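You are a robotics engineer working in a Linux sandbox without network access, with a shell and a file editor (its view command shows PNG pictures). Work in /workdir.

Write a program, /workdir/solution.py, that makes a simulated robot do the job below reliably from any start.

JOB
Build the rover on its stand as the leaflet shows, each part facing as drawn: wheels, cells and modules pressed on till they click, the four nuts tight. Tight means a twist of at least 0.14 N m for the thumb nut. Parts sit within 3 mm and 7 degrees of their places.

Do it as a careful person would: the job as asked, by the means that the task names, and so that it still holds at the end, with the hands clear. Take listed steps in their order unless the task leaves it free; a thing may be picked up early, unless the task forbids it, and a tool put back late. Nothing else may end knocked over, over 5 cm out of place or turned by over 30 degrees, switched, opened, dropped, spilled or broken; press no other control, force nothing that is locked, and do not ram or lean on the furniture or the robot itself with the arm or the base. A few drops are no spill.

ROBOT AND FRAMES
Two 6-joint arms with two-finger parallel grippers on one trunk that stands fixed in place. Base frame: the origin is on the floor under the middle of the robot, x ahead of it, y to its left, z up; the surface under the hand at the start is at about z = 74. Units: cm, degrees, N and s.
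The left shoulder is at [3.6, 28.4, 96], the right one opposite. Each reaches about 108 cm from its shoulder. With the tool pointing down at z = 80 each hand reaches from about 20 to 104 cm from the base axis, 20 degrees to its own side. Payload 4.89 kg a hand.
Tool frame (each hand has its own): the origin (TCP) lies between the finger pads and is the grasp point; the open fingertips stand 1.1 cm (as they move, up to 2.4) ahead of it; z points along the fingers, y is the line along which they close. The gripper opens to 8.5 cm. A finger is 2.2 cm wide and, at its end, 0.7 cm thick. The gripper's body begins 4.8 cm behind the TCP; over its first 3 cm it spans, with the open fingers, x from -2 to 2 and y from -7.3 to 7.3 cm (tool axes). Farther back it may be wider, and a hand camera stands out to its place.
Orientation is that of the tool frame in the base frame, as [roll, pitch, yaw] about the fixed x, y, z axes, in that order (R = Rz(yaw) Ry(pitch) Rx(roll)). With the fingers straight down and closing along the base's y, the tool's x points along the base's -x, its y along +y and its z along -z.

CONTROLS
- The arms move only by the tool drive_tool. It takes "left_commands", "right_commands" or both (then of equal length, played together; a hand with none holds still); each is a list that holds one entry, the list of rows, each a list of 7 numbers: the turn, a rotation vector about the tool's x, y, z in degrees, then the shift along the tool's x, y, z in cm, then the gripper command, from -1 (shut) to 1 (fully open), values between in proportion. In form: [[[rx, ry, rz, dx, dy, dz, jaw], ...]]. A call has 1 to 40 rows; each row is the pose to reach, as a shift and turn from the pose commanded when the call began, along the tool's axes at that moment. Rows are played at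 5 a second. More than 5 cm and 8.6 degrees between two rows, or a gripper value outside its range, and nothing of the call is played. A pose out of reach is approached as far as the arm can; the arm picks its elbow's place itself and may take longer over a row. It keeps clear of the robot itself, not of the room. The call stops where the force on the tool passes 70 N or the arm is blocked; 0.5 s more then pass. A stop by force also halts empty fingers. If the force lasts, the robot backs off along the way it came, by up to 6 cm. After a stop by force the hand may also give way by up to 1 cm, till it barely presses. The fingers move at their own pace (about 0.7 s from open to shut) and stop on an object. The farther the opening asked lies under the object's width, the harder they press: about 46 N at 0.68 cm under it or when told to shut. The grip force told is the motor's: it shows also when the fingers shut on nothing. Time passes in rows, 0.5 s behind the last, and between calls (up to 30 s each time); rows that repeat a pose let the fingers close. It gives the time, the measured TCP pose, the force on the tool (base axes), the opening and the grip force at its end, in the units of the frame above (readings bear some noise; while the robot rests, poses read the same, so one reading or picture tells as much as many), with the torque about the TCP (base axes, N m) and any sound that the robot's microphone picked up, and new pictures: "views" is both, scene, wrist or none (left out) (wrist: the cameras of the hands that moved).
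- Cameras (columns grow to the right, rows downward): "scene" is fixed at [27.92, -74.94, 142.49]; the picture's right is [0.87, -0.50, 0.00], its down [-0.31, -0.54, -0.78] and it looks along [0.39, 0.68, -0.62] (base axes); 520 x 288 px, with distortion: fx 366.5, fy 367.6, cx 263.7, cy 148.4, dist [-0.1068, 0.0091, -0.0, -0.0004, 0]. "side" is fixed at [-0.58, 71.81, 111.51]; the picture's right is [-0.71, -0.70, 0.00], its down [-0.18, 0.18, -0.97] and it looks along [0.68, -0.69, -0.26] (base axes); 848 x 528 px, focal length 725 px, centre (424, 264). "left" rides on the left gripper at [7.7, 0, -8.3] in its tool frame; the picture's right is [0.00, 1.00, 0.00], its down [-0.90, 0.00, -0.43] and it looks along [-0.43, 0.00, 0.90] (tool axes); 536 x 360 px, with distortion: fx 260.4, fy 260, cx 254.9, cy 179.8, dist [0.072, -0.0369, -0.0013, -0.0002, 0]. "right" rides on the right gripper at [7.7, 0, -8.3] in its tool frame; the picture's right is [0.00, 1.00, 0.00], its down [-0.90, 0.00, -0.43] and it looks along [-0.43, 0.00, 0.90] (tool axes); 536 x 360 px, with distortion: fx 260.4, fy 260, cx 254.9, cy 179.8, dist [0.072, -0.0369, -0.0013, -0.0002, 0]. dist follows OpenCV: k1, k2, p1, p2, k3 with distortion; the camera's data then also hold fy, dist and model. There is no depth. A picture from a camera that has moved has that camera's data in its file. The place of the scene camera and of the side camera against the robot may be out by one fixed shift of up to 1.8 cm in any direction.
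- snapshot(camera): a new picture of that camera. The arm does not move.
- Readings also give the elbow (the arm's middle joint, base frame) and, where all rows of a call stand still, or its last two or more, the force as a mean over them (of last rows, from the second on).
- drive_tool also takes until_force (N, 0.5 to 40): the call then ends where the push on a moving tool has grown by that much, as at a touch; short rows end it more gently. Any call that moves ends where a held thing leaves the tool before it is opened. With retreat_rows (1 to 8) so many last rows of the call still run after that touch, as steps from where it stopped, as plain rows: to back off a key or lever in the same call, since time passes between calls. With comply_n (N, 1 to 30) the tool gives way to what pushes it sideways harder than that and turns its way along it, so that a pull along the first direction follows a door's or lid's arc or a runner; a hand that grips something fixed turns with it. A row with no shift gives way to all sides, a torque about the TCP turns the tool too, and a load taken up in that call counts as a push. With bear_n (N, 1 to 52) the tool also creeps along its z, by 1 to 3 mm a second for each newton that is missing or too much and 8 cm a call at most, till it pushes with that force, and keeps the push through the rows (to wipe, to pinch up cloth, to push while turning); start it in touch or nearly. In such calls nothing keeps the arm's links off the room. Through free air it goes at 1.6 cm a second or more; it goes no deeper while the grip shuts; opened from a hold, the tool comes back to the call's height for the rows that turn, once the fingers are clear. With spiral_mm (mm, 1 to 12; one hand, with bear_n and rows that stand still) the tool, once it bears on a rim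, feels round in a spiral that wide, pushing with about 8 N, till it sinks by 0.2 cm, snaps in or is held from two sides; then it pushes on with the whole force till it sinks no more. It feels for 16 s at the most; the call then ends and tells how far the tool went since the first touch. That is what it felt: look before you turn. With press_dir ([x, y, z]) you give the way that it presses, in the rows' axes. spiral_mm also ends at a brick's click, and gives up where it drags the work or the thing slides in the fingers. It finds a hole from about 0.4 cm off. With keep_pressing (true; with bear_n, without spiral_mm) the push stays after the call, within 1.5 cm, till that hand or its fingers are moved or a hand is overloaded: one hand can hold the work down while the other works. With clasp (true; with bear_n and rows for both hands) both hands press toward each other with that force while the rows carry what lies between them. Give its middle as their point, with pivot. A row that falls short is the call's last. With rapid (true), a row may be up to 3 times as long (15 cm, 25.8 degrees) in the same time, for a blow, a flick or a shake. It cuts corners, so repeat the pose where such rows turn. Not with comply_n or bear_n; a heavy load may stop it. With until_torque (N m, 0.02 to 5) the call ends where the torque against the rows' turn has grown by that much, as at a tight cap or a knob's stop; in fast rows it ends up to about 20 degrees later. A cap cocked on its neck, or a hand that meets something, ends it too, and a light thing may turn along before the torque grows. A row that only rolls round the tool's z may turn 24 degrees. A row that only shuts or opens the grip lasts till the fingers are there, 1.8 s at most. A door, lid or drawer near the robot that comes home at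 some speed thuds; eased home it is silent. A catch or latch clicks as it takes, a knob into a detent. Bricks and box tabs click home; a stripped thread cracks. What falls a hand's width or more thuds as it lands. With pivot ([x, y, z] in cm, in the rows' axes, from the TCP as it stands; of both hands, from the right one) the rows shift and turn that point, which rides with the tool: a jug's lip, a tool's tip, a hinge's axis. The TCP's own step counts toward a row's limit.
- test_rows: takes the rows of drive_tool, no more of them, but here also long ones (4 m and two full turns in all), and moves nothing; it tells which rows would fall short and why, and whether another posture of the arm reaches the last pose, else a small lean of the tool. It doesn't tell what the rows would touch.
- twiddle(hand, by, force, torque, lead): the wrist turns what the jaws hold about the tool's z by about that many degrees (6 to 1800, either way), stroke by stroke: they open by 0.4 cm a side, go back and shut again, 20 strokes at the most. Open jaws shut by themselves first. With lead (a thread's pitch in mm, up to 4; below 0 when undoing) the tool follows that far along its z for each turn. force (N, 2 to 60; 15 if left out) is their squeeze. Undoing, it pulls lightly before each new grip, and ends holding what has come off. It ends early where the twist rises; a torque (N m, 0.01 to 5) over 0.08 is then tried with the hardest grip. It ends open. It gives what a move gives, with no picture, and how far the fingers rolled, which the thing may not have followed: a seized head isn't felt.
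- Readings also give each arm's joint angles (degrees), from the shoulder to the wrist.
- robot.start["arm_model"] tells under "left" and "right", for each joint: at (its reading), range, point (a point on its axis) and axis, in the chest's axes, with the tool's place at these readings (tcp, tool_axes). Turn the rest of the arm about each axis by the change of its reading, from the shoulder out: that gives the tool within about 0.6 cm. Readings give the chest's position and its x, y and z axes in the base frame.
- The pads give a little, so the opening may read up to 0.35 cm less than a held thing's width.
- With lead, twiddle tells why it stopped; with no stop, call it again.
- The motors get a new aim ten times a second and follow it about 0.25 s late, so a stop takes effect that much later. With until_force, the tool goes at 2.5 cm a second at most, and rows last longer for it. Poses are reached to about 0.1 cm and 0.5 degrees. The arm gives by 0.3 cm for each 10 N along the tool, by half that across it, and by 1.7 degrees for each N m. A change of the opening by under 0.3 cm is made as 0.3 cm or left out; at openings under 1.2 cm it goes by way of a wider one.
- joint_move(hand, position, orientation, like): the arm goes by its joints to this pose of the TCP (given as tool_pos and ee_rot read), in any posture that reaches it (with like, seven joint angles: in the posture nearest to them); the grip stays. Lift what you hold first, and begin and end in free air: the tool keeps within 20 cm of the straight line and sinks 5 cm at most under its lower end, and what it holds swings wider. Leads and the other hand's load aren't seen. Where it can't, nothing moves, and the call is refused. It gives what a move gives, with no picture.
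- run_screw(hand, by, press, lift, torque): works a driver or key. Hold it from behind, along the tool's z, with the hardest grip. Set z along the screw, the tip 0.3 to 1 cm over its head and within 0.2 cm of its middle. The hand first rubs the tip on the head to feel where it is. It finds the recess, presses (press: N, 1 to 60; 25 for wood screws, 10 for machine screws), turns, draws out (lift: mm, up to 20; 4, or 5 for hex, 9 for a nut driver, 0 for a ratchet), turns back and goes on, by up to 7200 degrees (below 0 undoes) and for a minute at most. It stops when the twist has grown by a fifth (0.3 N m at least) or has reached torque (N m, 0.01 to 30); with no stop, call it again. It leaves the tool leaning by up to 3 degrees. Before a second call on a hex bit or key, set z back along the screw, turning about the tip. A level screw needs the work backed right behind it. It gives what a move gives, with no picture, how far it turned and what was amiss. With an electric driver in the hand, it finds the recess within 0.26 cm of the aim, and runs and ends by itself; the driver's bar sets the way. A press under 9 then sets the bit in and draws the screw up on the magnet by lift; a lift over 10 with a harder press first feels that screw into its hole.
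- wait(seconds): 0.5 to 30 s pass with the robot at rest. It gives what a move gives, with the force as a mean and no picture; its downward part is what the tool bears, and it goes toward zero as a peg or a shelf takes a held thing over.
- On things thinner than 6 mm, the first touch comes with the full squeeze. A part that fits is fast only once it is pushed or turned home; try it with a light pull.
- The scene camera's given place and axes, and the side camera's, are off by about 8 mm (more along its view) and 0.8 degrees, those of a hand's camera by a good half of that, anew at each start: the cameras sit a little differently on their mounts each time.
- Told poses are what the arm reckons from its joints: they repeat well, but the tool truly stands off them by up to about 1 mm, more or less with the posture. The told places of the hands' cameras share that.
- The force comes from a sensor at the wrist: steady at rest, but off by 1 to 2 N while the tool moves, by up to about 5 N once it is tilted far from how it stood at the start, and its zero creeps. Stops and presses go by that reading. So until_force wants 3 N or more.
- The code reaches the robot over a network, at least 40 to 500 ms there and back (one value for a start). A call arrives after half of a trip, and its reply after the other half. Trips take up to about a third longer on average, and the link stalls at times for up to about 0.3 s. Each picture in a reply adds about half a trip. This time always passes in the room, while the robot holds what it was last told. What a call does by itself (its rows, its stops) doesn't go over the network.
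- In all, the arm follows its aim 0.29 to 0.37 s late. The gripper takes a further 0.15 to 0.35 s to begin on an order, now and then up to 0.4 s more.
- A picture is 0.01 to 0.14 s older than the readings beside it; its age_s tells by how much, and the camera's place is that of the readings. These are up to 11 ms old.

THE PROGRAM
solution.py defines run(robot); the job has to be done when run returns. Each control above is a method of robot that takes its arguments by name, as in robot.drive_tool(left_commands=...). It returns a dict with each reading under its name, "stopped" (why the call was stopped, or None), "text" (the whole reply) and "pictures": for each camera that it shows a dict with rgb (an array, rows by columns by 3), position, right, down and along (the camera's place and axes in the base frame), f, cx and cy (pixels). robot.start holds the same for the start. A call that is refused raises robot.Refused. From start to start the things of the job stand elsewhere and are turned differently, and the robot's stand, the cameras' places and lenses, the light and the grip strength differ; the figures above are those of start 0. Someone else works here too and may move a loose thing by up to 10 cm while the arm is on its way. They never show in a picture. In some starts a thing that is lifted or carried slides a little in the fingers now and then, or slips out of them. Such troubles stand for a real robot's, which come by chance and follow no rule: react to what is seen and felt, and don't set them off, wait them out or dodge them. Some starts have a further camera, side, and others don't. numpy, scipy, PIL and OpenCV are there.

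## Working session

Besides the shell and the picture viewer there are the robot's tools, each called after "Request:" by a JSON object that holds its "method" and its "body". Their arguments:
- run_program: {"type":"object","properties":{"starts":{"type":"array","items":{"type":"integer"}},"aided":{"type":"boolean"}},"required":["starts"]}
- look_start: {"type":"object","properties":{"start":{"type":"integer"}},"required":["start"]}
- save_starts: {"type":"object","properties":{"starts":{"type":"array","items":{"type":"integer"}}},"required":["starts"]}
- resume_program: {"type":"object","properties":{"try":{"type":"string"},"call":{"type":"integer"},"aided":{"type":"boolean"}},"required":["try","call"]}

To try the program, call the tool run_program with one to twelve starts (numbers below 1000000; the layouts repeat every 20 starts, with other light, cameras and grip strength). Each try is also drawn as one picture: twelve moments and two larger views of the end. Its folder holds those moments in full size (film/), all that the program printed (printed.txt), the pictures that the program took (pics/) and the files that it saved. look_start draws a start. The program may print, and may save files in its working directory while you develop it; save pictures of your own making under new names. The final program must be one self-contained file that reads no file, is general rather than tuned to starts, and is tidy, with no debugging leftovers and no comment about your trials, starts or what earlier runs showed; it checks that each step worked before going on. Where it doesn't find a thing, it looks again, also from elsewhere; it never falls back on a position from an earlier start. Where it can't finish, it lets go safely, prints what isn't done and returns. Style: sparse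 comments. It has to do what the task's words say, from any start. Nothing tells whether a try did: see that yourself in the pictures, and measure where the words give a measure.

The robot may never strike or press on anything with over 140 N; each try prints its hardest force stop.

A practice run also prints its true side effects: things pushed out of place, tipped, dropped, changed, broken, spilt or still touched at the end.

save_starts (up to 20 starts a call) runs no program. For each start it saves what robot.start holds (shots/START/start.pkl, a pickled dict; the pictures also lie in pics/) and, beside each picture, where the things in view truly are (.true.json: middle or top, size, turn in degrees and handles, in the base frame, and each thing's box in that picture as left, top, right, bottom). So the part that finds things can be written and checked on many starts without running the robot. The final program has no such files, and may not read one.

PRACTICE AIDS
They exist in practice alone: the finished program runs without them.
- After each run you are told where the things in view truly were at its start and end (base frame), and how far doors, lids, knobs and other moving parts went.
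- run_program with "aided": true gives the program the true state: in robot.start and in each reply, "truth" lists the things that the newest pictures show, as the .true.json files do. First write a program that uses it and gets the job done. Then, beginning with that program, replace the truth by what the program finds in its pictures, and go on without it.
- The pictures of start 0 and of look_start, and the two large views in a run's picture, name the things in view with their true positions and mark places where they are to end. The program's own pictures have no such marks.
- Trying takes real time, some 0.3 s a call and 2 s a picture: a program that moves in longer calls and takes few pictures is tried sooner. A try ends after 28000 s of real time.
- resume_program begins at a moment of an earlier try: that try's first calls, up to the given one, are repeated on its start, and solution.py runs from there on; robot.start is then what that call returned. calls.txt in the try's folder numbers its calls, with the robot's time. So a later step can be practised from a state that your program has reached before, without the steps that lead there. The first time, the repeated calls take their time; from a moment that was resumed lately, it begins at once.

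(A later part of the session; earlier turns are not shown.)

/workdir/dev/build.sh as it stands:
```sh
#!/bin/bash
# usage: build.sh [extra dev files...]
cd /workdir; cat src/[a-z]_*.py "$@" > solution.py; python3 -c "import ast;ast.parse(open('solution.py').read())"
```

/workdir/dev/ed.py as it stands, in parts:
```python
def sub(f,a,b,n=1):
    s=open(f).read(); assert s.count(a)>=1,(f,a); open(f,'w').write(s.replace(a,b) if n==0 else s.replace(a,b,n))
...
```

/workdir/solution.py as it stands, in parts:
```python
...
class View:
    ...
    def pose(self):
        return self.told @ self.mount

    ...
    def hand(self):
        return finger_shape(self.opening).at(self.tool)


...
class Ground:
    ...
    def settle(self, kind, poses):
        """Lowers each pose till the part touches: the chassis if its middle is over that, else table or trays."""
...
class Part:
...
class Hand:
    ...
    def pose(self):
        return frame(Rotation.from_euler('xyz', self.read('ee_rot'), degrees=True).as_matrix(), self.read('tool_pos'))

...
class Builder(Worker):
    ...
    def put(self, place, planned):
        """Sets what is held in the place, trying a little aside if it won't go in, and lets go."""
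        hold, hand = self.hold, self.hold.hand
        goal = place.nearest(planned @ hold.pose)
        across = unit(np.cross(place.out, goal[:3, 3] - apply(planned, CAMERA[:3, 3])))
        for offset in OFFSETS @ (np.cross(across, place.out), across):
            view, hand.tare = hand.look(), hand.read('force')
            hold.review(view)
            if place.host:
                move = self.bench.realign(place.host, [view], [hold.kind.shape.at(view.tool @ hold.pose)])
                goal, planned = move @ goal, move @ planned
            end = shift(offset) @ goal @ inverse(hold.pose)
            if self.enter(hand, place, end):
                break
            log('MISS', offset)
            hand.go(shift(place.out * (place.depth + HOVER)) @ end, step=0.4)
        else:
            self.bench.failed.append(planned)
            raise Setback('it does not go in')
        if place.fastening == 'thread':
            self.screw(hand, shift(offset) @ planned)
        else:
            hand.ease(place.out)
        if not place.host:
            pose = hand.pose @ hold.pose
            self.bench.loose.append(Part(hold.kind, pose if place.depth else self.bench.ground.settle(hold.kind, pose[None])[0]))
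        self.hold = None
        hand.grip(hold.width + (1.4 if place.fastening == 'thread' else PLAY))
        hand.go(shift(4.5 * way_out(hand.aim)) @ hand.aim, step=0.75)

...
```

```bash
cd /workdir && cat src/i_moves.py dev/rec.py dev/lg.sh dev/ed.py
```

```text
# ---------------------------------------------------------------- looking and moving about

PLATE = CHASSIS[(CHASSIS.material == MATERIALS.index('red')) & (CHASSIS.centre[:, 2] < FLOOR)]
TURNS = (0, 80, -80, 40, -40, 120, -120, 160, -160)


def spot_chassis(view):
    """The stand's rough pose from the largest red patch, or None."""
    red = (LIKELIHOOD[:, MATERIALS.index('red')] > np.maximum(LIKELIHOOD_BEST - 0.1, 0))[colour_bins(view)]
    count, labels, stats, _ = cv2.connectedComponentsWithStats(cv2.morphologyEx(red.astype(np.uint8), cv2.MORPH_CLOSE, np.ones((7, 7))))
    if count < 2 or stats[1:, 4].max() < 1500:
        return None
    rays, eye = view.rays(np.argwhere(labels == 1 + stats[1:, 4].argmax())[:, ::-1]), view.pose[:3, 3]
    spots = (eye + rays * (TABLE + FLOOR - eye[2]) / rays[:, 2:])[:, :2]
    middle, sides, turn = cv2.minAreaRect(spots.astype(np.float32))
    if not (10.5 < min(sides) < 15 and 17 < max(sides) < 23):
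        return None
    return shift(*middle, TABLE) @ spin(Z, (turn + (0 if sides[0] > sides[1] else 90) + 90) % 180 - 90)


class Worker:
    """The two hands at the bench: looks, travels and parks."""

    def __init__(self, robot):
        self.hands = [Hand(robot, name) for name in HANDS]
        self.bench = None

    def settle_in(self):
        """Finds the stand, corrects the cameras' mounts on it and maps the table."""
        for hand in self.hands:
            hand.go(hand.park, jaw=WIDE)
        stand = None
        for hand, x, y in ((self.hands[0], 50, 8), (self.hands[0], 45, 24), (self.hands[1], 50, -8), (self.hands[1], 45, -24)):
            if stand is None:
                self.park_other(hand)
                hand.go(moved(DOWN, (x, y, 108)))
                stand = spot_chassis(hand.look())
        if stand is None:
            raise Setback('the chassis is not in sight')
        views, belief = [], stiffness((0.1, 0.1, 5), (2, 2, 0.1))
        for hand in self.hands:
            self.park_other(hand)
            own = []
            for distance, heading, tilt in ((27, 0, 18), (26, 40, 25), (27, -40, 12), (26, -50, 35), (24, -90, 30)):
                pose = camera_aimed(apply(stand, (0, 0, 3)), distance, hand.side * heading, tilt)
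                if hand.reaches(pose):
                    hand.go(pose)
                    own.append(hand.look())
            for x, y in ((-11, 16), (-11, 40)):
                pose = camera_aimed(apply(stand, (x, hand.side * y, 0)), 33, 0, 15)
                if hand.reaches(pose):
                    hand.go(pose)
                    own.append(hand.look())
            rough = fit(PLATE, stand, own[:-2], [], belief, ROUGH, True)[0]
            hand.stand, support = fit(Shape.union([CHASSIS, TRAYS]), rough, own, [], belief, FINE, True, stand)
            if support < 0.3:
                raise Setback('the chassis does not look as in the leaflet')
            stand, views = hand.stand, views + own
        self.bench = Bench(twisted(stand, twist_between(stand, self.hands[0].stand) / 2), views)
        self.bench.update(views + self.sweep(((13, 18), (13, 42)), 0))

    def sweep(self, places, heading):
        """Pictures of the table at these places to both sides of the stand."""
        views = []
        for hand in sorted(self.hands, key=lambda hand: gap(hand.aim, hand.park)[0], reverse=True):
            room = Room(self.bench)
            for x, y in places:
                poses = (camera_aimed(apply(self.bench.stand, (x, hand.side * y, 0)), 33, hand.side * heading, tilt) for tilt in (15, 25, 35))
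                pose = next((pose for pose in poses if room.admits(hand, pose) and room.clearance(pose, WIDE) > 1.5), None)
                if pose is not None:
                    self.travel(hand, pose, jaw=WIDE)
                    views.append(hand.look())
        return views

    def look_round(self, point):
        """Pictures of the table round a point, from several sides."""
        room, views = Room(self.bench), []
        target = np.r_[point[:2], TABLE + 2]
        for hand in sorted(self.hands, key=lambda hand: -hand.side * point[1]):
            for heading in (0, 75, -75, 140, -140) if len(views) < 2 else ():
                poses = (camera_aimed(target, distance, heading, tilt) for distance in (26, 32) for tilt in (30, 15))
                pose = next((pose for pose in poses if room.admits(hand, pose) and room.clearance(pose, WIDE) > 1.5), None)
                if pose is not None and len(views) < 4:
                    self.travel(hand, pose, jaw=WIDE)
                    views.append(hand.look())
        return views

    def park_other(self, hand):
        for other in self.hands:
            if other is not hand and gap(other.aim, other.park)[0] > 1:
                if self.bench is None:
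                    other.go(moved(other.aim, (*other.aim[:2, 3], other.park[2, 3])), other.park)
                else:
                    self.move(other, other.park)

    def path(self, hand, end, opening=WIDE, load=None):
        """Poses that lead to the end by way of a height at which all is clear; load: points held, in the tool's frame."""
        room, start = Room(self.bench), hand.aim
        load = np.zeros((0, 3)) if load is None else load[::len(load) // 150 + 1]
        lowest = np.vstack([fingers(round(opening, 2), None)[1], HAND_SKIN, load])

        def clear(tool):
            return (apply(tool, lowest)[:, 2].min() > TABLE + 6.5 * margin and room.clearance(tool, opening) > margin
                    and (not len(load) or room.room_for(apply(tool, load)) > margin) and room.admits(hand, tool))

        def over(pose):
            lifted = (shift(0, 0, rise) @ pose for rise in np.arange(0, 14, 1.5))
            return next((pose for pose in lifted if clear(pose)), None)

        for margin in (1, 0.4):
            first, last = over(start), over(end)
            for pull, rise in itertools.product((0, 8, 16), (0, 2.5, 5, 8, 12, 17, 23)) if first is not None and last is not None else ():
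                height = min(first[2, 3], last[2, 3]) + rise
                vias = [first, *(shift(-pull, 0, max(0, height - pose[2, 3])) @ pose for pose in (first, last)), last]
                across = [pose for a, b in zip(vias, vias[1:]) if not np.allclose(a, b) for pose in hand.line(a, b)]
                if all(clear(pose) for pose in across):
                    return hand.line(start, first) + across + hand.line(last, end)
        raise Setback('there is no clear way')

    def move(self, hand, end, jaw=None, load=None):
        for _ in range(2):
            hand.follow(self.path(hand, end, max(hand.opening, jaw or 0), load), jaw=jaw)
            if gap(hand.pose, end)[0] < 0.8:
                return
        raise Setback(f'the {hand.name} hand falls short')

    def travel(self, hand, end, jaw=None, load=None):
        self.park_other(hand)
        self.move(hand, end, jaw, load)

    def viewpoint(self, hand, part, heading, tilts, least_share):
        """A tool pose for a close picture that shows at least that share of the part, or None."""
        room, scenery = Room(self.bench), Shape.union(self.bench.scenery(part))
        probes = part.skin[::len(part.kind.skin) // 30]
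        for distance, tilt in itertools.product((17.5, 20, 23, 27), tilts):
            pose = camera_aimed(part.middle + 0.4 * Z, distance + max(0, part.kind.radius - 5), heading, tilt)
            eye = apply(pose, CAMERA[:3, 3])
            if room.admits(hand, pose) and pose[2, 3] > TABLE + 8.2 and room.clearance(pose, WIDE) > 1.2:
                depth = np.minimum(part.shape.cast(eye, unit(probes - eye))[0], np.linalg.norm(probes - eye, axis=1))
                if np.mean(scenery.cast(eye, unit(probes - eye))[0] > depth) >= least_share:
                    return pose
        return None

    def close_look(self, hand, part, heading):
        """Close pictures of a part from two sides, the last about at the heading."""
        chosen, views = [], []
        for least_share, turn in itertools.product((0.75, 0.4, 0), TURNS):
            if len(chosen) < 2 and all(abs(wrap(turn - other)) > (65 if least_share else 30) for other, _ in chosen):
                pose = self.viewpoint(hand, part, heading + turn, (25, 15, 35), least_share)
                if pose is not None:
                    chosen.append((turn, pose))
        if not chosen:
            raise Setback(f'the {part.kind.name} is out of sight')
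        for _, pose in sorted(chosen, key=lambda option: -abs(option[0])):
            self.travel(hand, pose, jaw=WIDE)
            views.append(hand.look())
        return views

    def find_hub(self, hand, wheel, views):
        """Adds a slanting view of the wheel's face, and turns its pose round if the hub is on the other side."""
        axis, heading = wheel.pose[:3, 1], lean_and_heading(hand.aim)[1]
        for least_share, turn, tilt in itertools.product((0.75, 0.4), TURNS, (50, 40)):
            facing = unit(camera_aimed(0 * Z, 1, heading + turn, tilt)[:3, :3] @ CAMERA[:3, 2]) @ axis
            pose = self.viewpoint(hand, wheel, heading + turn, (tilt,), least_share) if 0.68 < abs(facing) < 0.87 else None
            if pose is not None:
                self.travel(hand, pose)
                view = hand.look()
                self.bench.sharpen(wheel, [*views, view])
                if bore_shows(wheel.pose, view) != (facing > 0):
                    wheel.pose = wheel.pose @ spin(Z, 180)
                return [*views, view]
        return views


# ---- development recorder
import pickle as _pickle, time as _time, copyreg as _copyreg, io as _io, traceback as _tb
np.set_printoptions(precision=3, suppress=True, linewidth=190)
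_N = {'views': 0, 'calls': 0, 't0': _time.time()}
_LOG = open('log.txt', 'w', buffering=1)
def log(*a):
    print('[%d %.0fs]' % (_N['calls'], _time.time() - _N['t0']), *a, file=_LOG)
def show(p): return '%s %s' % (p[:3, 3].round(3), Rotation.from_matrix(p[:3, :3]).as_euler('xyz', degrees=True).round(2))
def dtw(a, b):
    t = twist_between(a, b); return 'd%s r%s' % (t[3:].round(3), np.degrees(t[:3]).round(2))
def _look(self):
    r = self.robot.snapshot(camera=self.name); picture = r['pictures'][self.name]; _N['calls'] += 1
    d = dict(picture); d['reading'] = {k: v for k, v in self.reply.items() if k not in ('pictures', 'arm_model')}; d['hand'] = self.name; d['mount'] = self.mount.copy()
    v = View(picture, self.mount, self.pose, self.opening); v.name = 'v%03d' % _N['views']; _N['views'] += 1
    _pickle.dump(d, open(v.name + '.pkl', 'wb')); log('look', self.name, v.name, np.round(np.array(r.get(self.name + '_tool_pos', [0, 0, 0])) - self.read('tool_pos'), 2), 'age', picture.get('age_s'))
    return v
Hand.look = _look
_call0 = Hand.call
def _call(self, control, **arguments):
    stopped = _call0(self, control, **arguments); r = self.reply; _N['calls'] += 1
    rows = arguments.get(self.name + '_commands'); opts = {k: v for k, v in arguments.items() if not k.endswith('_commands')}
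    extra = [l for l in r['text'].split('\n') if not any(l.startswith(p) for p in ('left_', 'right_', 't:', 'chest', 'left joints', 'right joints'))]
    log('  ', self.name[0], control, len(rows[0]) if rows else '', opts or '', 't%.0f' % r['t'], self.read('tool_pos'), 'F', self.read('force').round(1), 'T', self.read('wrist_torque').round(2), 'w', self.opening, 'g', self.read('grip_force'), ('| ' if extra else '') + ' | '.join(extra)[:400])
    return stopped
Hand.call = _call
class _P(_pickle.Pickler):
    def persistent_id(self, o):
        if isinstance(o, Kind): return 'kind:' + o.name
        if isinstance(o, Step): return 'step:%d' % ORDER.index(o)
        if o is _N.get('robot'): return 'robot'
        if isinstance(o, type) and globals().get(o.__name__) is o and o.__module__ == __name__: return 'class:' + o.__name__
class _U(_pickle.Unpickler):
    def persistent_load(self, i):
        return _N['robot'] if i == 'robot' else KINDS[i[5:]] if i.startswith('kind:') else ORDER[int(i[5:])] if i.startswith('step:') else globals()[i[6:]]
def save(state, tag=''):
    _P(open('state%04d.pk' % _N['calls'], 'wb')).dump((state, _N['calls'], _N['views'])); log('SAVED', _N['calls'], tag)
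def load(path):
    state, _N['calls'], _N['views'] = _U(open(path, 'rb')).load(); return state

def _checkpoint(w, tag):
    keep = [(p, 0, p.views) for p in w.bench.loose + w.bench.built]
    replies = [h.reply for h in w.hands]
    for p, _, _ in keep: p.views = {}
    for h in w.hands: h.reply = {k: v for k, v in h.reply.items() if k != 'pictures'}
    save(w, tag)
    for p, a, b in keep: p.views = b
    for h, r in zip(w.hands, replies): h.reply = r
_advance0 = Builder.advance
def _advance(self, steps):
    if _N.get('done') != len(self.done) or _N.get('setback'):
        _N['done'], _N['setback'] = len(self.done), False
        _checkpoint(self, '==== %d %s' % (len(self.done), steps[0].kind.name))
        if not self.done: log('FOUND', ' '.join(p.kind.name for p in self.bench.loose), 'missing', [k.name for k in KINDS.values() if self.bench.wanted(k)])
    try: _advance0(self, steps)
    except Setback: _N['setback'] = True; raise
Builder.advance = _advance
_run0 = run
def run(robot):
    _N['robot'] = robot
    try: _run0(robot)
    except BaseException: log(_tb.format_exc()); raise
    finally:
        import resource; log('END cpu %.0f rss %.0f' % (_time.process_time(), resource.getrusage(resource.RUSAGE_SELF).ru_maxrss / 1e3))
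#!/bin/bash
# lg.sh RUN [from] [to] [extra exclude regex]: compact log between two call numbers; A=1 shows the drive calls too
cd /workdir/runs; f=$(ls -d $1 2>/dev/null || ls -d $1* | head -1)
X='drive_tool [0-9]+ +(\{.until_force.: [0-9]*\} )?t[^|]*$| look |SAVED'; [ -n "$A" ] && X='^$'
awk -v a=${2:-0} -v b=${3:-99999} '{n=substr($1,2)+0; if ($1 !~ /^\[/ || (n>=a && n<=b)) print}' $f/log.txt | sed 's/; the commanded pose now lies[^|]*got//; s/stopped in row \([0-9]*\) ([a-z]* hand): the force on the tool changed by as much as was asked/FORCESTOP\1/; s/  */ /g; s/\[ /[/g; s/ \]/]/g; s/ [0-9]*s\]/]/' | grep -vE "$X" | grep -vE "${4:-^$}" | cut -c1-${W:-220}
def sub(f,a,b,n=1):
    s=open(f).read(); assert s.count(a)>=1,(f,a); open(f,'w').write(s.replace(a,b) if n==0 else s.replace(a,b,n))
A,C,D,E,F,G,H,I,J=['/workdir/src/'+x for x in('a_geometry.py','c_models.py','d_vision.py','e_search.py','f_world.py','g_arm.py','h_plan.py','i_moves.py','j_build.py')]
```

```bash
cd /workdir/dev && python3 - <<'EOF'
from ed import *
sub(J, """            self.bench.loose.append(Part(hold.kind, hand.pose @ hold.pose))
""", """            pose = hand.pose @ hold.pose
            self.bench.loose.append(Part(hold.kind, pose if place.depth else self.bench.ground.settle(hold.kind, pose[None])[0]))
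""")
EOF
cd /workdir && dev/build.sh dev/rec.py && wc solution.py && ls runs | tail -12 && df -h /workdir | tail -1 && du -sh runs
```

```text
  2176  13879 114187 solution.py
019_start6
019_start7
020_start10
020_start11
020_start12
020_start13
020_start14
020_start15
020_start8
020_start9
021_start1
021_start17
/dev/vda        252G  7.7G   74G  10% /
6.1G	runs
```

Request:
{"method": "run_program", "body": {"starts": [20,21,22,23,24,25,26,27,36,37,38,39]}}

```text
start 20: the program ran to its end; ended at 1901 s after 585 calls; force stops 0; side effects: none; picture: runs/022_start20/film.png
truly, at the start (base frame, cm): rover motor middle [58.1, 20.7, 75.2], turned 15.0 degrees; rover motor middle [52.8, -8.2, 75.2], turned 167.0 degrees; deck spacer middle [60.0, 37.2, 75.8], turned -160.0 degrees; deck spacer middle [51.5, 17.1, 75.8], turned -116.0 degrees; deck spacer middle [67.5, 19.6, 75.8], turned 91.0 degrees; deck spacer middle [78.8, 17.1, 75.8], turned 75.0 degrees; rover deck middle [85.9, -32.7, 75.4], turned 103.0 degrees; rover wheel middle [56.2, 31.4, 77.2], turned 0.0 degrees; rover wheel middle [56.2, -15.4, 77.2], turned 180.0 degrees; rover cell middle [69.9, 39.4, 74.9], turned -122.0 degrees; rover cell middle [87.5, 38.0, 74.9], turned 92.0 degrees; thumb nut middle [49.3, -19.0, 74.6], turned 22.0 degrees; thumb nut middle [64.1, -22.8, 74.6], turned -64.0 degrees; thumb nut middle [55.7, 1.8, 74.6], turned -54.0 degrees; thumb nut middle [53.4, -29.0, 74.6], turned -16.0 degrees; control board middle [54.2, 8.2, 75.2], turned -25.0 degrees
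truly, at the end (base frame, cm): rover motor middle [73.6, 13.4, 77.8], turned 90.0 degrees; rover motor middle [73.6, 2.6, 77.8], turned 90.0 degrees; deck spacer middle [78.4, 3.3, 78.4], turned -174.0 degrees; deck spacer middle [61.8, 4.0, 78.4], turned -128.0 degrees; deck spacer middle [61.8, 12.0, 78.4], turned 91.0 degrees; deck spacer middle [78.4, 12.6, 78.4], turned 26.0 degrees; rover deck middle [70.0, 7.9, 81.6], turned -90.0 degrees; rover wheel middle [71.5, 15.3, 77.7], turned 29.0 degrees; rover wheel middle [71.5, 0.6, 77.7], turned 153.0 degrees; rover cell middle [64.4, 8.0, 77.7], turned -90.0 degrees; rover cell middle [67.6, 8.0, 77.8], turned -90.0 degrees; thumb nut middle [78.4, 12.6, 81.2], turned 34.0 degrees; thumb nut middle [61.8, 12.0, 81.2], turned -56.0 degrees; thumb nut middle [61.8, 4.0, 81.2], turned -68.0 degrees; thumb nut middle [78.4, 3.4, 81.2], turned 7.0 degrees; control board middle [49.3, 6.7, 75.2], turned -36.0 degrees
board: the left hand stopped in row 5 (left hand): the held thing left the tool
board: none is in sight
board: none is in sight
board: none is in sight
Stopped: the board could not be put in. Not in place: board, driver, sonar, radio

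start 21: the program ran to its end; ended at 2289 s after 668 calls; force stops 0; side effects: none; picture: runs/022_start21/film.png
truly, at the start (base frame, cm): rover motor middle [47.4, 18.9, 75.2], turned -14.0 degrees; rover motor middle [45.8, -9.1, 75.2], turned 155.0 degrees; deck spacer middle [44.6, 9.5, 75.8], turned 155.0 degrees; deck spacer middle [40.5, 9.1, 75.8], turned -122.0 degrees; deck spacer middle [76.4, 31.0, 75.8], turned 95.0 degrees; deck spacer middle [48.9, 13.0, 75.8], turned -114.0 degrees; rover deck middle [71.5, -33.5, 75.4], turned -80.0 degrees; rover wheel middle [46.2, 26.4, 77.2], turned 0.0 degrees; rover wheel middle [46.2, -20.4, 77.2], turned 180.0 degrees; rover cell middle [58.1, 42.1, 74.9], turned 139.0 degrees; rover cell middle [67.4, 14.7, 74.9], turned -22.0 degrees; thumb nut middle [53.8, -34.0, 74.6], turned 171.0 degrees; thumb nut middle [44.8, -0.5, 74.6], turned -3.0 degrees; thumb nut middle [53.2, -6.7, 74.6], turned -87.0 degrees; thumb nut middle [62.6, -47.4, 74.6], turned -97.0 degrees; control board middle [76.6, 17.6, 75.2], turned 7.0 degrees
truly, at the end (base frame, cm): rover motor middle [63.5, 8.4, 77.8], turned 91.0 degrees; rover motor middle [63.6, -2.4, 77.8], turned 91.0 degrees; deck spacer middle [51.7, 6.8, 78.4], turned 157.0 degrees; deck spacer middle [51.8, -1.1, 78.4], turned -133.0 degrees; deck spacer middle [68.4, -1.6, 78.4], turned 95.0 degrees; deck spacer middle [68.3, 7.6, 78.4], turned -99.0 degrees; rover deck middle [60.0, 2.9, 81.6], turned -89.0 degrees; rover wheel middle [61.3, 10.3, 77.7], turned 27.0 degrees; rover wheel middle [61.5, -4.4, 77.7], turned 154.0 degrees; rover cell middle [57.6, 2.9, 77.7], turned -89.0 degrees; rover cell middle [54.4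, 2.9, 77.8], turned -89.0 degrees; thumb nut middle [51.8, -1.1, 81.2], turned -176.0 degrees; thumb nut middle [68.4, -1.5, 81.2], turned -23.0 degrees; thumb nut middle [51.7, 6.9, 81.2], turned -60.0 degrees; thumb nut middle [68.3, 7.7, 81.2], turned -68.0 degrees; control board middle [64.8, 2.9, 81.9], turned -89.0 degrees
driver: the right hand falls short
The rover is built.

start 22: the program ran to its end; ended at 2091 s after 667 calls; force stops 0; side effects: none; picture: runs/022_start22/film.png
truly, at the start (base frame, cm): rover motor middle [44.1, 10.4, 75.2], turned -29.0 degrees; rover motor middle [39.5, -17.6, 75.2], turned 161.0 degrees; deck spacer middle [67.9, 14.2, 75.8], turned -118.0 degrees; deck spacer middle [64.3, 20.3, 75.8], turned -50.0 degrees; deck spacer middle [42.1, 2.7, 75.8], turned -95.0 degrees; deck spacer middle [57.5, 8.2, 75.8], turned -28.0 degrees; rover deck middle [50.4, -46.6, 75.4], turned -110.0 degrees; rover wheel middle [41.2, 21.4, 77.2], turned 0.0 degrees; rover wheel middle [41.2, -25.4, 77.2], turned -180.0 degrees; rover cell middle [82.7, 27.2, 74.9], turned 72.0 degrees; rover cell middle [70.3, 28.8, 74.9], turned 89.0 degrees; thumb nut middle [47.2, -14.1, 74.6], turned 124.0 degrees; thumb nut middle [36.0, -50.1, 74.6], turned -82.0 degrees; thumb nut middle [71.0, -20.1, 74.6], turned 141.0 degrees; thumb nut middle [34.5, -41.7, 74.6], turned 151.0 degrees; control board middle [38.9, -8.5, 75.2], turned 15.0 degrees
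truly, at the end (base frame, cm): rover motor middle [58.5, 3.4, 77.8], turned 91.0 degrees; rover motor middle [58.6, -7.4, 77.8], turned 91.0 degrees; deck spacer middle [63.4, -6.5, 78.4], turned -146.0 degrees; deck spacer middle [63.3, 2.7, 78.4], turned -34.0 degrees; deck spacer middle [46.8, -6.1, 78.4], turned -93.0 degrees; deck spacer middle [46.7, 1.9, 78.4], turned -43.0 degrees; rover deck middle [55.0, -2.0, 81.6], turned -89.0 degrees; rover wheel middle [56.4, 5.3, 77.7], turned 30.0 degrees; rover wheel middle [56.5, -9.3, 77.7], turned 150.0 degrees; rover cell middle [49.4, -2.1, 77.7], turned -89.0 degrees; rover cell middle [52.6, -2.1, 77.7], turned -90.0 degrees; thumb nut middle [46.8, -6.1, 81.2], turned 123.0 degrees; thumb nut middle [46.7, 1.9, 81.2], turned -29.0 degrees; thumb nut middle [63.4, -6.5, 81.2], turned 137.0 degrees; thumb nut middle [63.3, 2.7, 81.2], turned -169.0 degrees; control board middle [59.8, -2.0, 81.9], turned -90.0 degrees
The rover is built.

start 23: the program ran to its end; ended at 2065 s after 647 calls; force stops 0; side effects: none; picture: runs/022_start23/film.png
truly, at the start (base frame, cm): rover motor middle [42.7, 27.3, 75.2], turned 5.0 degrees; rover motor middle [37.8, -2.3, 75.2], turned 165.0 degrees; deck spacer middle [58.9, 24.8, 75.8], turned 147.0 degrees; deck spacer middle [63.0, 22.2, 75.8], turned 148.0 degrees; deck spacer middle [52.3, 21.7, 75.8], turned -3.0 degrees; deck spacer middle [69.9, 17.0, 75.8], turned -122.0 degrees; rover deck middle [67.4, -31.5, 75.4], turned 169.0 degrees; rover wheel middle [41.2, 36.4, 77.2], turned 0.0 degrees; rover wheel middle [41.2, -10.4, 77.2], turned -180.0 degrees; rover cell middle [49.6, 45.7, 74.9], turned 89.0 degrees;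 rover cell middle [61.0, 40.5, 74.9], turned -86.0 degrees; thumb nut middle [69.3, 9.2, 74.6], turned 84.0 degrees; thumb nut middle [44.6, -17.5, 74.6], turned 54.0 degrees; thumb nut middle [39.1, -33.9, 74.6], turned -50.0 degrees; thumb nut middle [42.0, -28.0, 74.6], turned 122.0 degrees; control board middle [62.2, -4.3, 75.7], turned -90.0 degrees
truly, at the end (base frame, cm): rover motor middle [58.6, 18.5, 77.8], turned 90.0 degrees; rover motor middle [58.7, 7.6, 77.8], turned 90.0 degrees; deck spacer middle [46.8, 8.9, 78.4], turned 133.0 degrees; deck spacer middle [63.4, 17.7, 78.4], turned 88.0 degrees; deck spacer middle [63.4, 8.5, 78.4], turned 14.0 degrees; deck spacer middle [46.8, 16.9, 78.4], turned -124.0 degrees; rover deck middle [55.0, 13.0, 81.6], turned -90.0 degrees; rover wheel middle [56.6, 5.7, 77.7], turned -149.0 degrees; rover wheel middle [56.5, 20.4, 77.7], turned -168.0 degrees; rover cell middle [49.4, 13.0, 77.8], turned -90.0 degrees; rover cell middle [52.6, 13.0, 77.8], turned -90.0 degrees; thumb nut middle [63.4, 17.7, 81.2], turned 92.0 degrees; thumb nut middle [46.8, 9.0, 81.2], turned 54.0 degrees; thumb nut middle [46.8, 17.0, 81.2], turned -4.0 degrees; thumb nut middle [63.4, 8.5, 81.2], turned 157.0 degrees; control board middle [59.8, 13.0, 81.9], turned -90.0 degrees
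nut: the grip missed
nut: the nut is not where it was
The rover is built.

start 24: the program ran to its end; ended at 2039 s after 672 calls; force stops 0; side effects: none; picture: runs/022_start24/film.png
truly, at the start (base frame, cm): rover motor middle [38.8, 16.7, 75.2], turned 7.0 degrees; rover motor middle [40.9, 2.1, 75.2], turned 154.0 degrees; deck spacer middle [53.4, 22.6, 75.8], turned -112.0 degrees; deck spacer middle [53.4, 4.2, 75.8], turned -85.0 degrees; deck spacer middle [34.2, 26.0, 75.8], turned 175.0 degrees; deck spacer middle [57.5, 22.2, 75.8], turned 119.0 degrees; rover deck middle [69.6, -22.6, 75.4], turned 149.0 degrees; rover wheel middle [41.2, 36.4, 77.2], turned 0.0 degrees; rover wheel middle [41.2, -10.4, 77.2], turned -180.0 degrees; rover cell middle [71.5, 17.9, 74.9], turned 49.0 degrees; rover cell middle [69.4, 42.3, 74.9], turned -67.0 degrees; thumb nut middle [37.0, -34.5, 74.6], turned -113.0 degrees; thumb nut middle [53.4, -20.1, 74.6], turned -11.0 degrees; thumb nut middle [37.1, 10.2, 74.6], turned -42.0 degrees; thumb nut middle [47.1, -14.0, 74.6], turned 93.0 degrees; control board middle [49.9, -29.6, 75.2], turned 18.0 degrees
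truly, at the end (base frame, cm): rover motor middle [58.6, 18.4, 77.8], turned 90.0 degrees; rover motor middle [58.7, 7.6, 77.8], turned 90.0 degrees; deck spacer middle [63.4, 17.6, 78.4], turned -100.0 degrees; deck spacer middle [46.9, 9.0, 78.4], turned -72.0 degrees; deck spacer middle [63.5, 8.5, 78.4], turned 176.0 degrees; deck spacer middle [46.8, 17.0, 78.4], turned 58.0 degrees; rover deck middle [55.1, 13.0, 81.6], turned -89.0 degrees; rover wheel middle [56.6, 5.7, 77.7], turned -148.0 degrees; rover wheel middle [56.5, 20.4, 77.7], turned -29.0 degrees; rover cell middle [52.6, 13.0, 77.8], turned -89.0 degrees; rover cell middle [49.4, 13.0, 77.8], turned -90.0 degrees; thumb nut middle [63.4, 17.7, 81.2], turned -89.0 degrees; thumb nut middle [46.8, 17.0, 81.2], turned 9.0 degrees; thumb nut middle [46.9, 9.0, 81.2], turned -62.0 degrees; thumb nut middle [63.5, 8.5, 81.2], turned 100.0 degrees; control board middle [59.9, 13.0, 81.9], turned -89.0 degrees
nut: the left hand falls short
The rover is built.

start 25: the program ran to its end; ended at 3982 s after 1421 calls; force stops 0; side effects: none; picture: runs/022_start25/film.png
truly, at the start (base frame, cm): rover motor middle [41.7, 21.2, 75.2], turned -23.0 degrees; rover motor middle [38.2, -1.5, 75.2], turned 151.0 degrees; deck spacer middle [35.5, 20.6, 75.8], turned 110.0 degrees; deck spacer middle [64.7, 27.5, 75.8], turned 42.0 degrees; deck spacer middle [62.5, 37.6, 75.8], turned -170.0 degrees; deck spacer middle [75.7, 31.7, 75.8], turned -41.0 degrees; rover deck middle [63.8, -33.7, 75.4], turned 79.0 degrees; rover wheel middle [41.2, 31.4, 77.2], turned 0.0 degrees; rover wheel middle [41.2, -15.4, 77.2], turned 180.0 degrees; rover cell middle [68.2, 9.7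, 74.9], turned 104.0 degrees; rover cell middle [50.7, 40.4, 74.9], turned -148.0 degrees; thumb nut middle [45.0, -5.5, 74.6], turned 3.0 degrees; thumb nut middle [38.9, -7.6, 74.6], turned -43.0 degrees; thumb nut middle [48.7, -24.4, 74.6], turned -144.0 degrees; thumb nut middle [43.9, -35.2, 74.6], turned 31.0 degrees; control board middle [68.5, -7.3, 75.2], turned 12.0 degrees
truly, at the end (base frame, cm): rover motor middle [56.3, 16.6, 77.4], turned 113.0 degrees; rover motor middle [57.3, 6.1, 79.5], turned -67.0 degrees; deck spacer middle [44.6, 14.0, 77.6], turned 100.0 degrees; deck spacer middle [45.5, 6.2, 79.2], turned 63.0 degrees; deck spacer middle [61.1, 16.5, 78.3], turned -180.0 degrees; deck spacer middle [62.0, 7.6, 80.2], turned 39.0 degrees; rover deck middle [53.0, 11.7, 81.9], turned -84.0 degrees; rover wheel middle [54.0, 18.3, 76.9], turned 87.0 degrees; rover wheel middle [55.5, 4.0, 79.7], turned -103.0 degrees; rover cell middle [50.9, 10.6, 78.0], turned -84.0 degrees; rover cell middle [47.7, 10.3, 77.9], turned -84.0 degrees; thumb nut middle [45.3, 6.8, 82.0], turned -3.0 degrees; thumb nut middle [44.4, 14.6, 80.3], turned -39.0 degrees; thumb nut middle [60.8, 17.1, 81.1], turned -128.0 degrees; thumb nut middle [61.8, 8.1, 82.9], turned 65.0 degrees; control board middle [57.7, 12.3, 82.5], turned -84.0 degrees
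sonar: it does not go in
sonar: the sonar is not where it was
sonar: the sonar is not where it was
sonar: the sonar is not where it was
sonar: the sonar is not where it was
sonar: the sonar is not where it was
sonar: the sonar is not where it was
sonar: the sonar is not where it was
sonar: the sonar is not where it was
sonar: the sonar is not where it was
sonar: the sonar is not where it was
Stopped: the sonar could not be put in. Not in place: sonar, radio

start 26: the program ran to its end; ended at 841 s after 377 calls; force stops 0; side effects: none; picture: runs/022_start26/film.png
truly, at the start (base frame, cm): rover motor middle [50.0, 11.3, 75.2], turned -13.0 degrees; rover motor middle [51.9, -10.2, 75.2], turned -171.0 degrees; deck spacer middle [79.1, 22.4, 75.8], turned -74.0 degrees; deck spacer middle [68.5, 12.4, 75.8], turned -173.0 degrees; deck spacer middle [74.1, 24.4, 75.8], turned 171.0 degrees; deck spacer middle [78.8, 13.9, 75.8], turned 45.0 degrees; rover deck middle [89.2, -36.6, 75.4], turned 95.0 degrees; rover wheel middle [51.2, 26.4, 77.2], turned 0.0 degrees; rover wheel middle [51.2, -20.4, 77.2], turned 180.0 degrees; rover cell middle [60.6, 35.8, 74.9], turned -36.0 degrees; rover cell middle [79.3, 38.6, 74.9], turned -147.0 degrees; thumb nut middle [46.1, -32.1, 74.6], turned -83.0 degrees; thumb nut middle [51.1, -1.8, 74.6], turned 90.0 degrees; thumb nut middle [54.6, -41.1, 74.6], turned -9.0 degrees; thumb nut middle [79.6, -11.6, 74.6], turned 102.0 degrees; control board middle [70.1, -31.3, 75.2], turned 123.0 degrees
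truly, at the end (base frame, cm): rover motor middle [68.5, 8.4, 77.8], turned 91.0 degrees; rover motor middle [68.6, -2.4, 77.8], turned 91.0 degrees; deck spacer middle [73.3, 7.6, 78.4], turned -72.0 degrees; deck spacer middle [56.8, 6.8, 78.4], turned 158.0 degrees; deck spacer middle [73.4, -1.6, 78.4], turned 171.0 degrees; deck spacer middle [56.9, -1.2, 78.4], turned 78.0 degrees; rover deck middle [89.2, -36.6, 75.4], turned 95.0 degrees; rover wheel middle [66.4, 10.3, 77.7], turned 29.0 degrees; rover wheel middle [66.6, -4.4, 77.7], turned 147.0 degrees; rover cell middle [59.4, 2.9, 77.8], turned -90.0 degrees; rover cell middle [62.6, 2.9, 77.8], turned -89.0 degrees; thumb nut middle [46.1, -32.1, 74.6], turned -83.0 degrees; thumb nut middle [51.1, -1.8, 74.6], turned 90.0 degrees; thumb nut middle [54.6, -41.1, 74.6], turned -9.0 degrees; thumb nut middle [79.6, -11.6, 74.6], turned 102.0 degrees; control board middle [70.1, -31.3, 75.2], turned 123.0 degrees
deck: no grip is free
deck: no grip is free
deck: no grip is free
deck: no grip is free
deck: no grip is free
deck: no grip is free
deck: no grip is free
deck: no grip is free
deck: no grip is free
deck: no grip is free
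deck: no grip is free
Stopped: the deck could not be put in. Not in place: deck, nut, nut, nut, nut, board, driver, sonar, radio

start 27: the program ran to its end; ended at 2243 s after 713 calls; force stops 0; side effects: none; picture: runs/022_start27/film.png
truly, at the start (base frame, cm): rover motor middle [53.4, 24.3, 75.2], turned 26.0 degrees; rover motor middle [57.5, -4.0, 75.2], turned -178.0 degrees; deck spacer middle [64.7, 24.0, 75.8], turned -67.0 degrees; deck spacer middle [55.2, 9.9, 75.8], turned -158.0 degrees; deck spacer middle [65.9, 49.8, 75.8], turned 97.0 degrees; deck spacer middle [70.2, 23.6, 75.8], turned 54.0 degrees; rover deck middle [79.7, -27.3, 75.4], turned 17.0 degrees; rover wheel middle [56.2, 36.4, 77.2], turned 0.0 degrees; rover wheel middle [56.2, -10.4, 77.2], turned 180.0 degrees; rover cell middle [88.9, 41.9, 74.9], turned 13.0 degrees; rover cell middle [85.9, 33.7, 74.9], turned -17.0 degrees; thumb nut middle [56.8, -16.0, 74.6], turned -4.0 degrees; thumb nut middle [62.5, -25.2, 74.6], turned 6.0 degrees; thumb nut middle [58.2, -24.9, 74.6], turned -36.0 degrees; thumb nut middle [49.6, -6.1, 74.6], turned 2.0 degrees; control board middle [83.2, -6.1, 75.2], turned -45.0 degrees
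truly, at the end (base frame, cm): rover motor middle [73.5, 18.4, 77.8], turned 91.0 degrees; rover motor middle [73.7, 7.6, 77.8], turned 91.0 degrees; deck spacer middle [78.3, 17.7, 78.4], turned -65.0 degrees; deck spacer middle [61.9, 8.8, 78.4], turned -158.0 degrees; deck spacer middle [78.5, 8.5, 78.4], turned 82.0 degrees; deck spacer middle [61.7, 16.8, 78.4], turned 69.0 degrees; rover deck middle [70.0, 12.9, 81.6], turned -89.0 degrees; rover wheel middle [71.4, 20.3, 77.7], turned 29.0 degrees; rover wheel middle [71.6, 5.6, 77.7], turned 153.0 degrees; rover cell middle [64.4, 12.8, 77.8], turned -89.0 degrees; rover cell middle [67.6, 12.9, 77.7], turned -89.0 degrees; thumb nut middle [61.9, 8.8, 81.2], turned -3.0 degrees; thumb nut middle [78.3, 17.7, 81.2], turned 32.0 degrees; thumb nut middle [78.5, 8.5, 81.2], turned -21.0 degrees; thumb nut middle [61.7, 16.8, 81.2], turned 9.0 degrees; control board middle [74.8, 13.1, 81.9], turned -89.0 degrees
sonar: the left hand stopped in row 4 (left hand): the arm was blocked (forearm on something outside)
sonar: the left hand stopped in row 3 (left hand): the arm was blocked (forearm on something outside)
sonar: the left hand stopped in row 6 (left hand): the arm was blocked (forearm on something outside)
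The rover is built.

start 36: the program ran to its end; ended at 4167 s after 1411 calls; force stops 0; side effects: none; picture: runs/022_start36/film.png
truly, at the start (base frame, cm): rover motor middle [57.6, 23.9, 75.2], turned 28.0 degrees; rover motor middle [53.8, 1.0, 75.2], turned 180.0 degrees; deck spacer middle [70.3, 41.0, 75.8], turned -48.0 degrees; deck spacer middle [80.2, 44.4, 75.8], turned -14.0 degrees; deck spacer middle [66.5, 45.1, 75.8], turned 167.0 degrees; deck spacer middle [77.5, 30.9, 75.8], turned -136.0 degrees; rover deck middle [78.3, -21.3, 75.4], turned -90.0 degrees; rover wheel middle [56.2, 36.4, 77.2], turned 0.0 degrees; rover wheel middle [56.2, -10.4, 77.2], turned 180.0 degrees; rover cell middle [66.2, 23.4, 74.9], turned -3.0 degrees; rover cell middle [80.2, 36.8, 74.9], turned 164.0 degrees; thumb nut middle [59.9, -20.0, 74.6], turned -47.0 degrees; thumb nut middle [63.1, -38.5, 74.6], turned -119.0 degrees; thumb nut middle [63.2, -32.1, 74.6], turned -2.0 degrees; thumb nut middle [54.2, -30.8, 74.6], turned 96.0 degrees; control board middle [71.1, 2.3, 75.3], turned -40.0 degrees
truly, at the end (base frame, cm): rover motor middle [76.7, 24.0, 76.9], turned 29.0 degrees; rover motor middle [74.4, 13.7, 78.9], turned -90.0 degrees; deck spacer middle [63.1, 17.6, 78.6], turned -60.0 degrees; deck spacer middle [81.2, 22.4, 77.3], turned -38.0 degrees; deck spacer middle [79.3, 13.7, 79.6], turned 144.0 degrees; deck spacer middle [64.9, 25.2, 76.6], turned -163.0 degrees; rover deck middle [72.1, 20.6, 81.1], turned -102.0 degrees; rover wheel middle [75.1, 26.4, 76.9], turned 19.0 degrees; rover wheel middle [71.9, 12.3, 79.3], turned -108.0 degrees; rover cell middle [69.7, 20.0, 77.3], turned -102.0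 degrees; rover cell middle [66.5, 20.7, 77.1], turned -103.0 degrees; thumb nut middle [63.2, 18.3, 81.3], turned -47.0 degrees; thumb nut middle [64.8, 25.8, 79.4], turned -101.0 degrees; thumb nut middle [81.2, 23.1, 80.1], turned 22.0 degrees; thumb nut middle [79.3, 14.3, 82.3], turned 99.0 degrees; control board middle [76.7, 19.6, 81.7], turned -102.0 degrees
sonar: it does not go in
sonar: the sonar is not where it was
sonar: the fingers met something
sonar: the left hand falls short
sonar: the fingers met something
sonar: the fingers met something
sonar: the fingers met something
sonar: the fingers met something
sonar: the fingers met something
sonar: the fingers met something
sonar: the fingers met something
Stopped: the sonar could not be put in. Not in place: sonar, radio

start 37: the program ran to its end; ended at 2118 s after 655 calls; force stops 0; side effects: none; picture: runs/022_start37/film.png
truly, at the start (base frame, cm): rover motor middle [47.9, 22.8, 75.2], turned 10.0 degrees; rover motor middle [47.6, 1.6, 75.2], turned 169.0 degrees; deck spacer middle [64.3, 38.0, 75.8], turned -27.0 degrees; deck spacer middle [73.0, 17.3, 75.8], turned -66.0 degrees; deck spacer middle [84.7, 41.0, 75.8], turned 61.0 degrees; deck spacer middle [73.2, 25.2, 75.8], turned 169.0 degrees; rover deck middle [83.7, -26.0, 75.4], turned 12.0 degrees; rover wheel middle [51.2, 31.4, 77.2], turned 0.0 degrees; rover wheel middle [51.2, -15.4, 77.2], turned -180.0 degrees; rover cell middle [75.5, 32.4, 74.9], turned 64.0 degrees; rover cell middle [50.7, 43.8, 74.9], turned 95.0 degrees; thumb nut middle [50.8, 13.9, 74.6], turned -166.0 degrees; thumb nut middle [69.0, -1.2, 74.6], turned -59.0 degrees; thumb nut middle [77.6, -1.2, 74.6], turned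 -102.0 degrees; thumb nut middle [52.1, -6.0, 74.6], turned 118.0 degrees; control board middle [79.1, 16.9, 75.2], turned 109.0 degrees
truly, at the end (base frame, cm): rover motor middle [68.6, 13.4, 77.8], turned 91.0 degrees; rover motor middle [68.7, 2.6, 77.8], turned 91.0 degrees; deck spacer middle [56.9, 3.8, 78.4], turned -26.0 degrees; deck spacer middle [73.4, 12.7, 78.4], turned -111.0 degrees; deck spacer middle [73.5, 3.4, 78.4], turned 46.0 degrees; deck spacer middle [56.8, 11.9, 78.4], turned 155.0 degrees; rover deck middle [65.0, 7.9, 81.6], turned -89.0 degrees; rover wheel middle [66.5, 15.3, 77.7], turned 29.0 degrees; rover wheel middle [66.6, 0.6, 77.7], turned 151.0 degrees; rover cell middle [62.6, 7.9, 77.8], turned -89.0 degrees; rover cell middle [59.4, 7.9, 77.7], turned -89.0 degrees; thumb nut middle [56.8, 11.9, 81.2], turned -173.0 degrees; thumb nut middle [73.4, 12.6, 81.2], turned -133.0 degrees; thumb nut middle [73.5, 3.4, 81.2], turned -117.0 degrees; thumb nut middle [56.9, 3.9, 81.2], turned 112.0 degrees; control board middle [69.8, 8.0, 81.9], turned -89.0 degrees
The rover is built.

start 38: the program ran to its end; ended at 2197 s after 814 calls; force stops 0; side effects: none; picture: runs/022_start38/film.png
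truly, at the start (base frame, cm): rover motor middle [58.1, 18.8, 75.2], turned -9.0 degrees; rover motor middle [58.8, -13.1, 75.2], turned 163.0 degrees; deck spacer middle [66.2, 30.6, 75.8], turned 152.0 degrees; deck spacer middle [90.1, 34.1, 75.8], turned 90.0 degrees; deck spacer middle [80.6, 31.8, 75.8], turned -99.0 degrees; deck spacer middle [80.0, 39.3, 75.8], turned 103.0 degrees; rover deck middle [68.9, -38.5, 75.4], turned 92.0 degrees; rover wheel middle [56.2, 26.4, 77.2], turned 0.0 degrees; rover wheel middle [56.2, -20.4, 77.2], turned 180.0 degrees; rover cell middle [55.5, 10.5, 74.9], turned 29.0 degrees; rover cell middle [58.3, 37.8, 74.9], turned -79.0 degrees; thumb nut middle [57.8, -28.0, 74.6], turned -97.0 degrees; thumb nut middle [53.7, -35.2, 74.6], turned -12.0 degrees; thumb nut middle [48.8, -10.9, 74.6], turned -33.0 degrees; thumb nut middle [63.8, -26.2, 74.6], turned 64.0 degrees; control board middle [83.6, -25.5, 75.2], turned 150.0 degrees
truly, at the end (base frame, cm): rover motor middle [73.6, 8.4, 77.8], turned 90.0 degrees; rover motor middle [73.6, -2.5, 77.8], turned 90.0 degrees; deck spacer middle [61.9, 6.9, 78.4], turned 142.0 degrees; deck spacer middle [78.4, -1.7, 78.4], turned 90.0 degrees; deck spacer middle [61.8, -1.1, 78.4], turned -85.0 degrees; deck spacer middle [78.4, 7.6, 78.4], turned 88.0 degrees; rover deck middle [70.0, 2.9, 81.6], turned -90.0 degrees; rover wheel middle [71.5, 10.3, 77.7], turned 30.0 degrees; rover wheel middle [71.5, -4.4, 77.7], turned 151.0 degrees; rover cell middle [64.4, 2.9, 77.7], turned -90.0 degrees; rover cell middle [67.6, 2.9, 77.7], turned -90.0 degrees; thumb nut middle [61.8, 6.9, 81.2], turned -86.0 degrees; thumb nut middle [78.4, 7.6, 81.2], turned 18.0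 degrees; thumb nut middle [61.8, -1.1, 81.2], turned -34.0 degrees; thumb nut middle [78.4, -1.6, 81.2], turned 79.0 degrees; control board middle [87.4, -12.3, 75.2], turned 82.0 degrees
board: the right hand stopped in row 9 (right hand): the held thing left the tool
board: the board is not where it was
board: the board is not where it was
board: the board is not where it was
board: the board is not where it was
board: the board is not where it was
board: the board is not where it was
board: none is in sight
Stopped: the board could not be put in. Not in place: board, driver, sonar, radio

start 39: the program ran to its end; ended at 1914 s after 636 calls; force stops 0; side effects: none; picture: runs/022_start39/film.png
truly, at the start (base frame, cm): rover motor middle [54.3, 10.9, 75.2], turned 32.0 degrees; rover motor middle [53.6, -11.9, 75.2], turned -175.0 degrees; deck spacer middle [65.4, 14.1, 75.8], turned -53.0 degrees; deck spacer middle [86.3, -14.5, 75.8], turned -157.0 degrees; deck spacer middle [84.6, 20.8, 75.8], turned -166.0 degrees; deck spacer middle [60.0, 41.7, 75.8], turned -22.0 degrees; rover deck middle [73.6, -31.0, 75.4], turned -94.0 degrees; rover wheel middle [56.2, 26.4, 77.2], turned 0.0 degrees; rover wheel middle [56.2, -20.4, 77.2], turned 180.0 degrees; rover cell middle [71.5, 12.7, 74.9], turned 5.0 degrees; rover cell middle [65.7, 22.1, 75.3], turned 27.0 degrees; thumb nut middle [88.2, -22.1, 74.6], turned 43.0 degrees; thumb nut middle [60.7, -10.0, 74.6], turned 115.0 degrees; thumb nut middle [56.7, -42.1, 74.6], turned 71.0 degrees; thumb nut middle [53.8, -30.5, 74.6], turned -165.0 degrees; control board middle [85.1, 0.5, 75.2], turned -32.0 degrees
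truly, at the end (base frame, cm): rover motor middle [73.7, 8.4, 77.8], turned 90.0 degrees; rover motor middle [73.6, -2.4, 77.8], turned 90.0 degrees; deck spacer middle [61.9, 7.0, 78.4], turned -53.0 degrees; deck spacer middle [61.9, -1.0, 78.4], turned -157.0 degrees; deck spacer middle [78.5, 7.6, 78.4], turned -165.0 degrees; deck spacer middle [78.5, -1.7, 78.4], turned -37.0 degrees; rover deck middle [70.0, 2.9, 81.6], turned -90.0 degrees; rover wheel middle [71.6, 10.3, 77.7], turned 27.0 degrees; rover wheel middle [71.5, -4.4, 77.7], turned 150.0 degrees; rover cell middle [67.7, 3.0, 77.7], turned -91.0 degrees; rover cell middle [64.5, 3.0, 77.7], turned -90.0 degrees; thumb nut middle [78.4, -1.7, 81.2], turned 42.0 degrees; thumb nut middle [61.8, -1.0, 81.2], turned 97.0 degrees; thumb nut middle [61.9, 7.0, 81.2], turned 111.0 degrees; thumb nut middle [78.5, 7.5, 81.2], turned -153.0 degrees; control board middle [74.8, 2.9, 81.9], turned -91.0 degrees
The rover is built.
```

```bash
cd /workdir && grep -n "==== " runs/022_start25/log.txt | tail -18 | cut -c1-100; grep -n "==== " runs/022_start36/log.txt | tail -18 | cut -c1-100
```

```text
484:[312 736s] SAVED 312 ==== 10 deck
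524:[337 793s] SAVED 337 ==== 11 nut
565:[361 1266s] SAVED 361 ==== 12 nut
614:[391 1632s] SAVED 391 ==== 13 nut
655:[415 1981s] SAVED 415 ==== 14 nut
697:[440 2364s] SAVED 440 ==== 15 board
735:[463 2436s] SAVED 463 ==== 16 driver
826:[522 2581s] SAVED 522 ==== 17 sonar
1203:[713 4658s] SAVED 713 ==== 17 sonar
1212:[719 4667s] SAVED 719 ==== 17 sonar
1902:[1281 5676s] SAVED 1281 ==== 17 sonar
1923:[1298 5703s] SAVED 1298 ==== 17 sonar
1944:[1315 5733s] SAVED 1315 ==== 17 sonar
1965:[1332 5762s] SAVED 1332 ==== 17 sonar
1986:[1349 5790s] SAVED 1349 ==== 17 sonar
2007:[1366 5819s] SAVED 1366 ==== 17 sonar
2028:[1383 5847s] SAVED 1383 ==== 17 sonar
2049:[1400 5877s] SAVED 1400 ==== 17 sonar
487:[314 749s] SAVED 314 ==== 10 deck
526:[338 796s] SAVED 338 ==== 11 nut
568:[363 1233s] SAVED 363 ==== 12 nut
610:[388 1579s] SAVED 388 ==== 13 nut
652:[413 1934s] SAVED 413 ==== 14 nut
720:[456 2322s] SAVED 456 ==== 15 board
762:[481 2413s] SAVED 481 ==== 16 driver
831:[525 2543s] SAVED 525 ==== 17 sonar
1254:[743 4604s] SAVED 743 ==== 17 sonar
1263:[749 4614s] SAVED 749 ==== 17 sonar
1939:[1267 5644s] SAVED 1267 ==== 17 sonar
1964:[1284 5706s] SAVED 1284 ==== 17 sonar
1972:[1288 5762s] SAVED 1288 ==== 17 sonar
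1996:[1304 5807s] SAVED 1304 ==== 17 sonar
2029:[1326 5884s] SAVED 1326 ==== 17 sonar
2056:[1345 5925s] SAVED 1345 ==== 17 sonar
2080:[1361 6001s] SAVED 1361 ==== 17 sonar
2106:[1379 6076s] SAVED 1379 ==== 17 sonar
```

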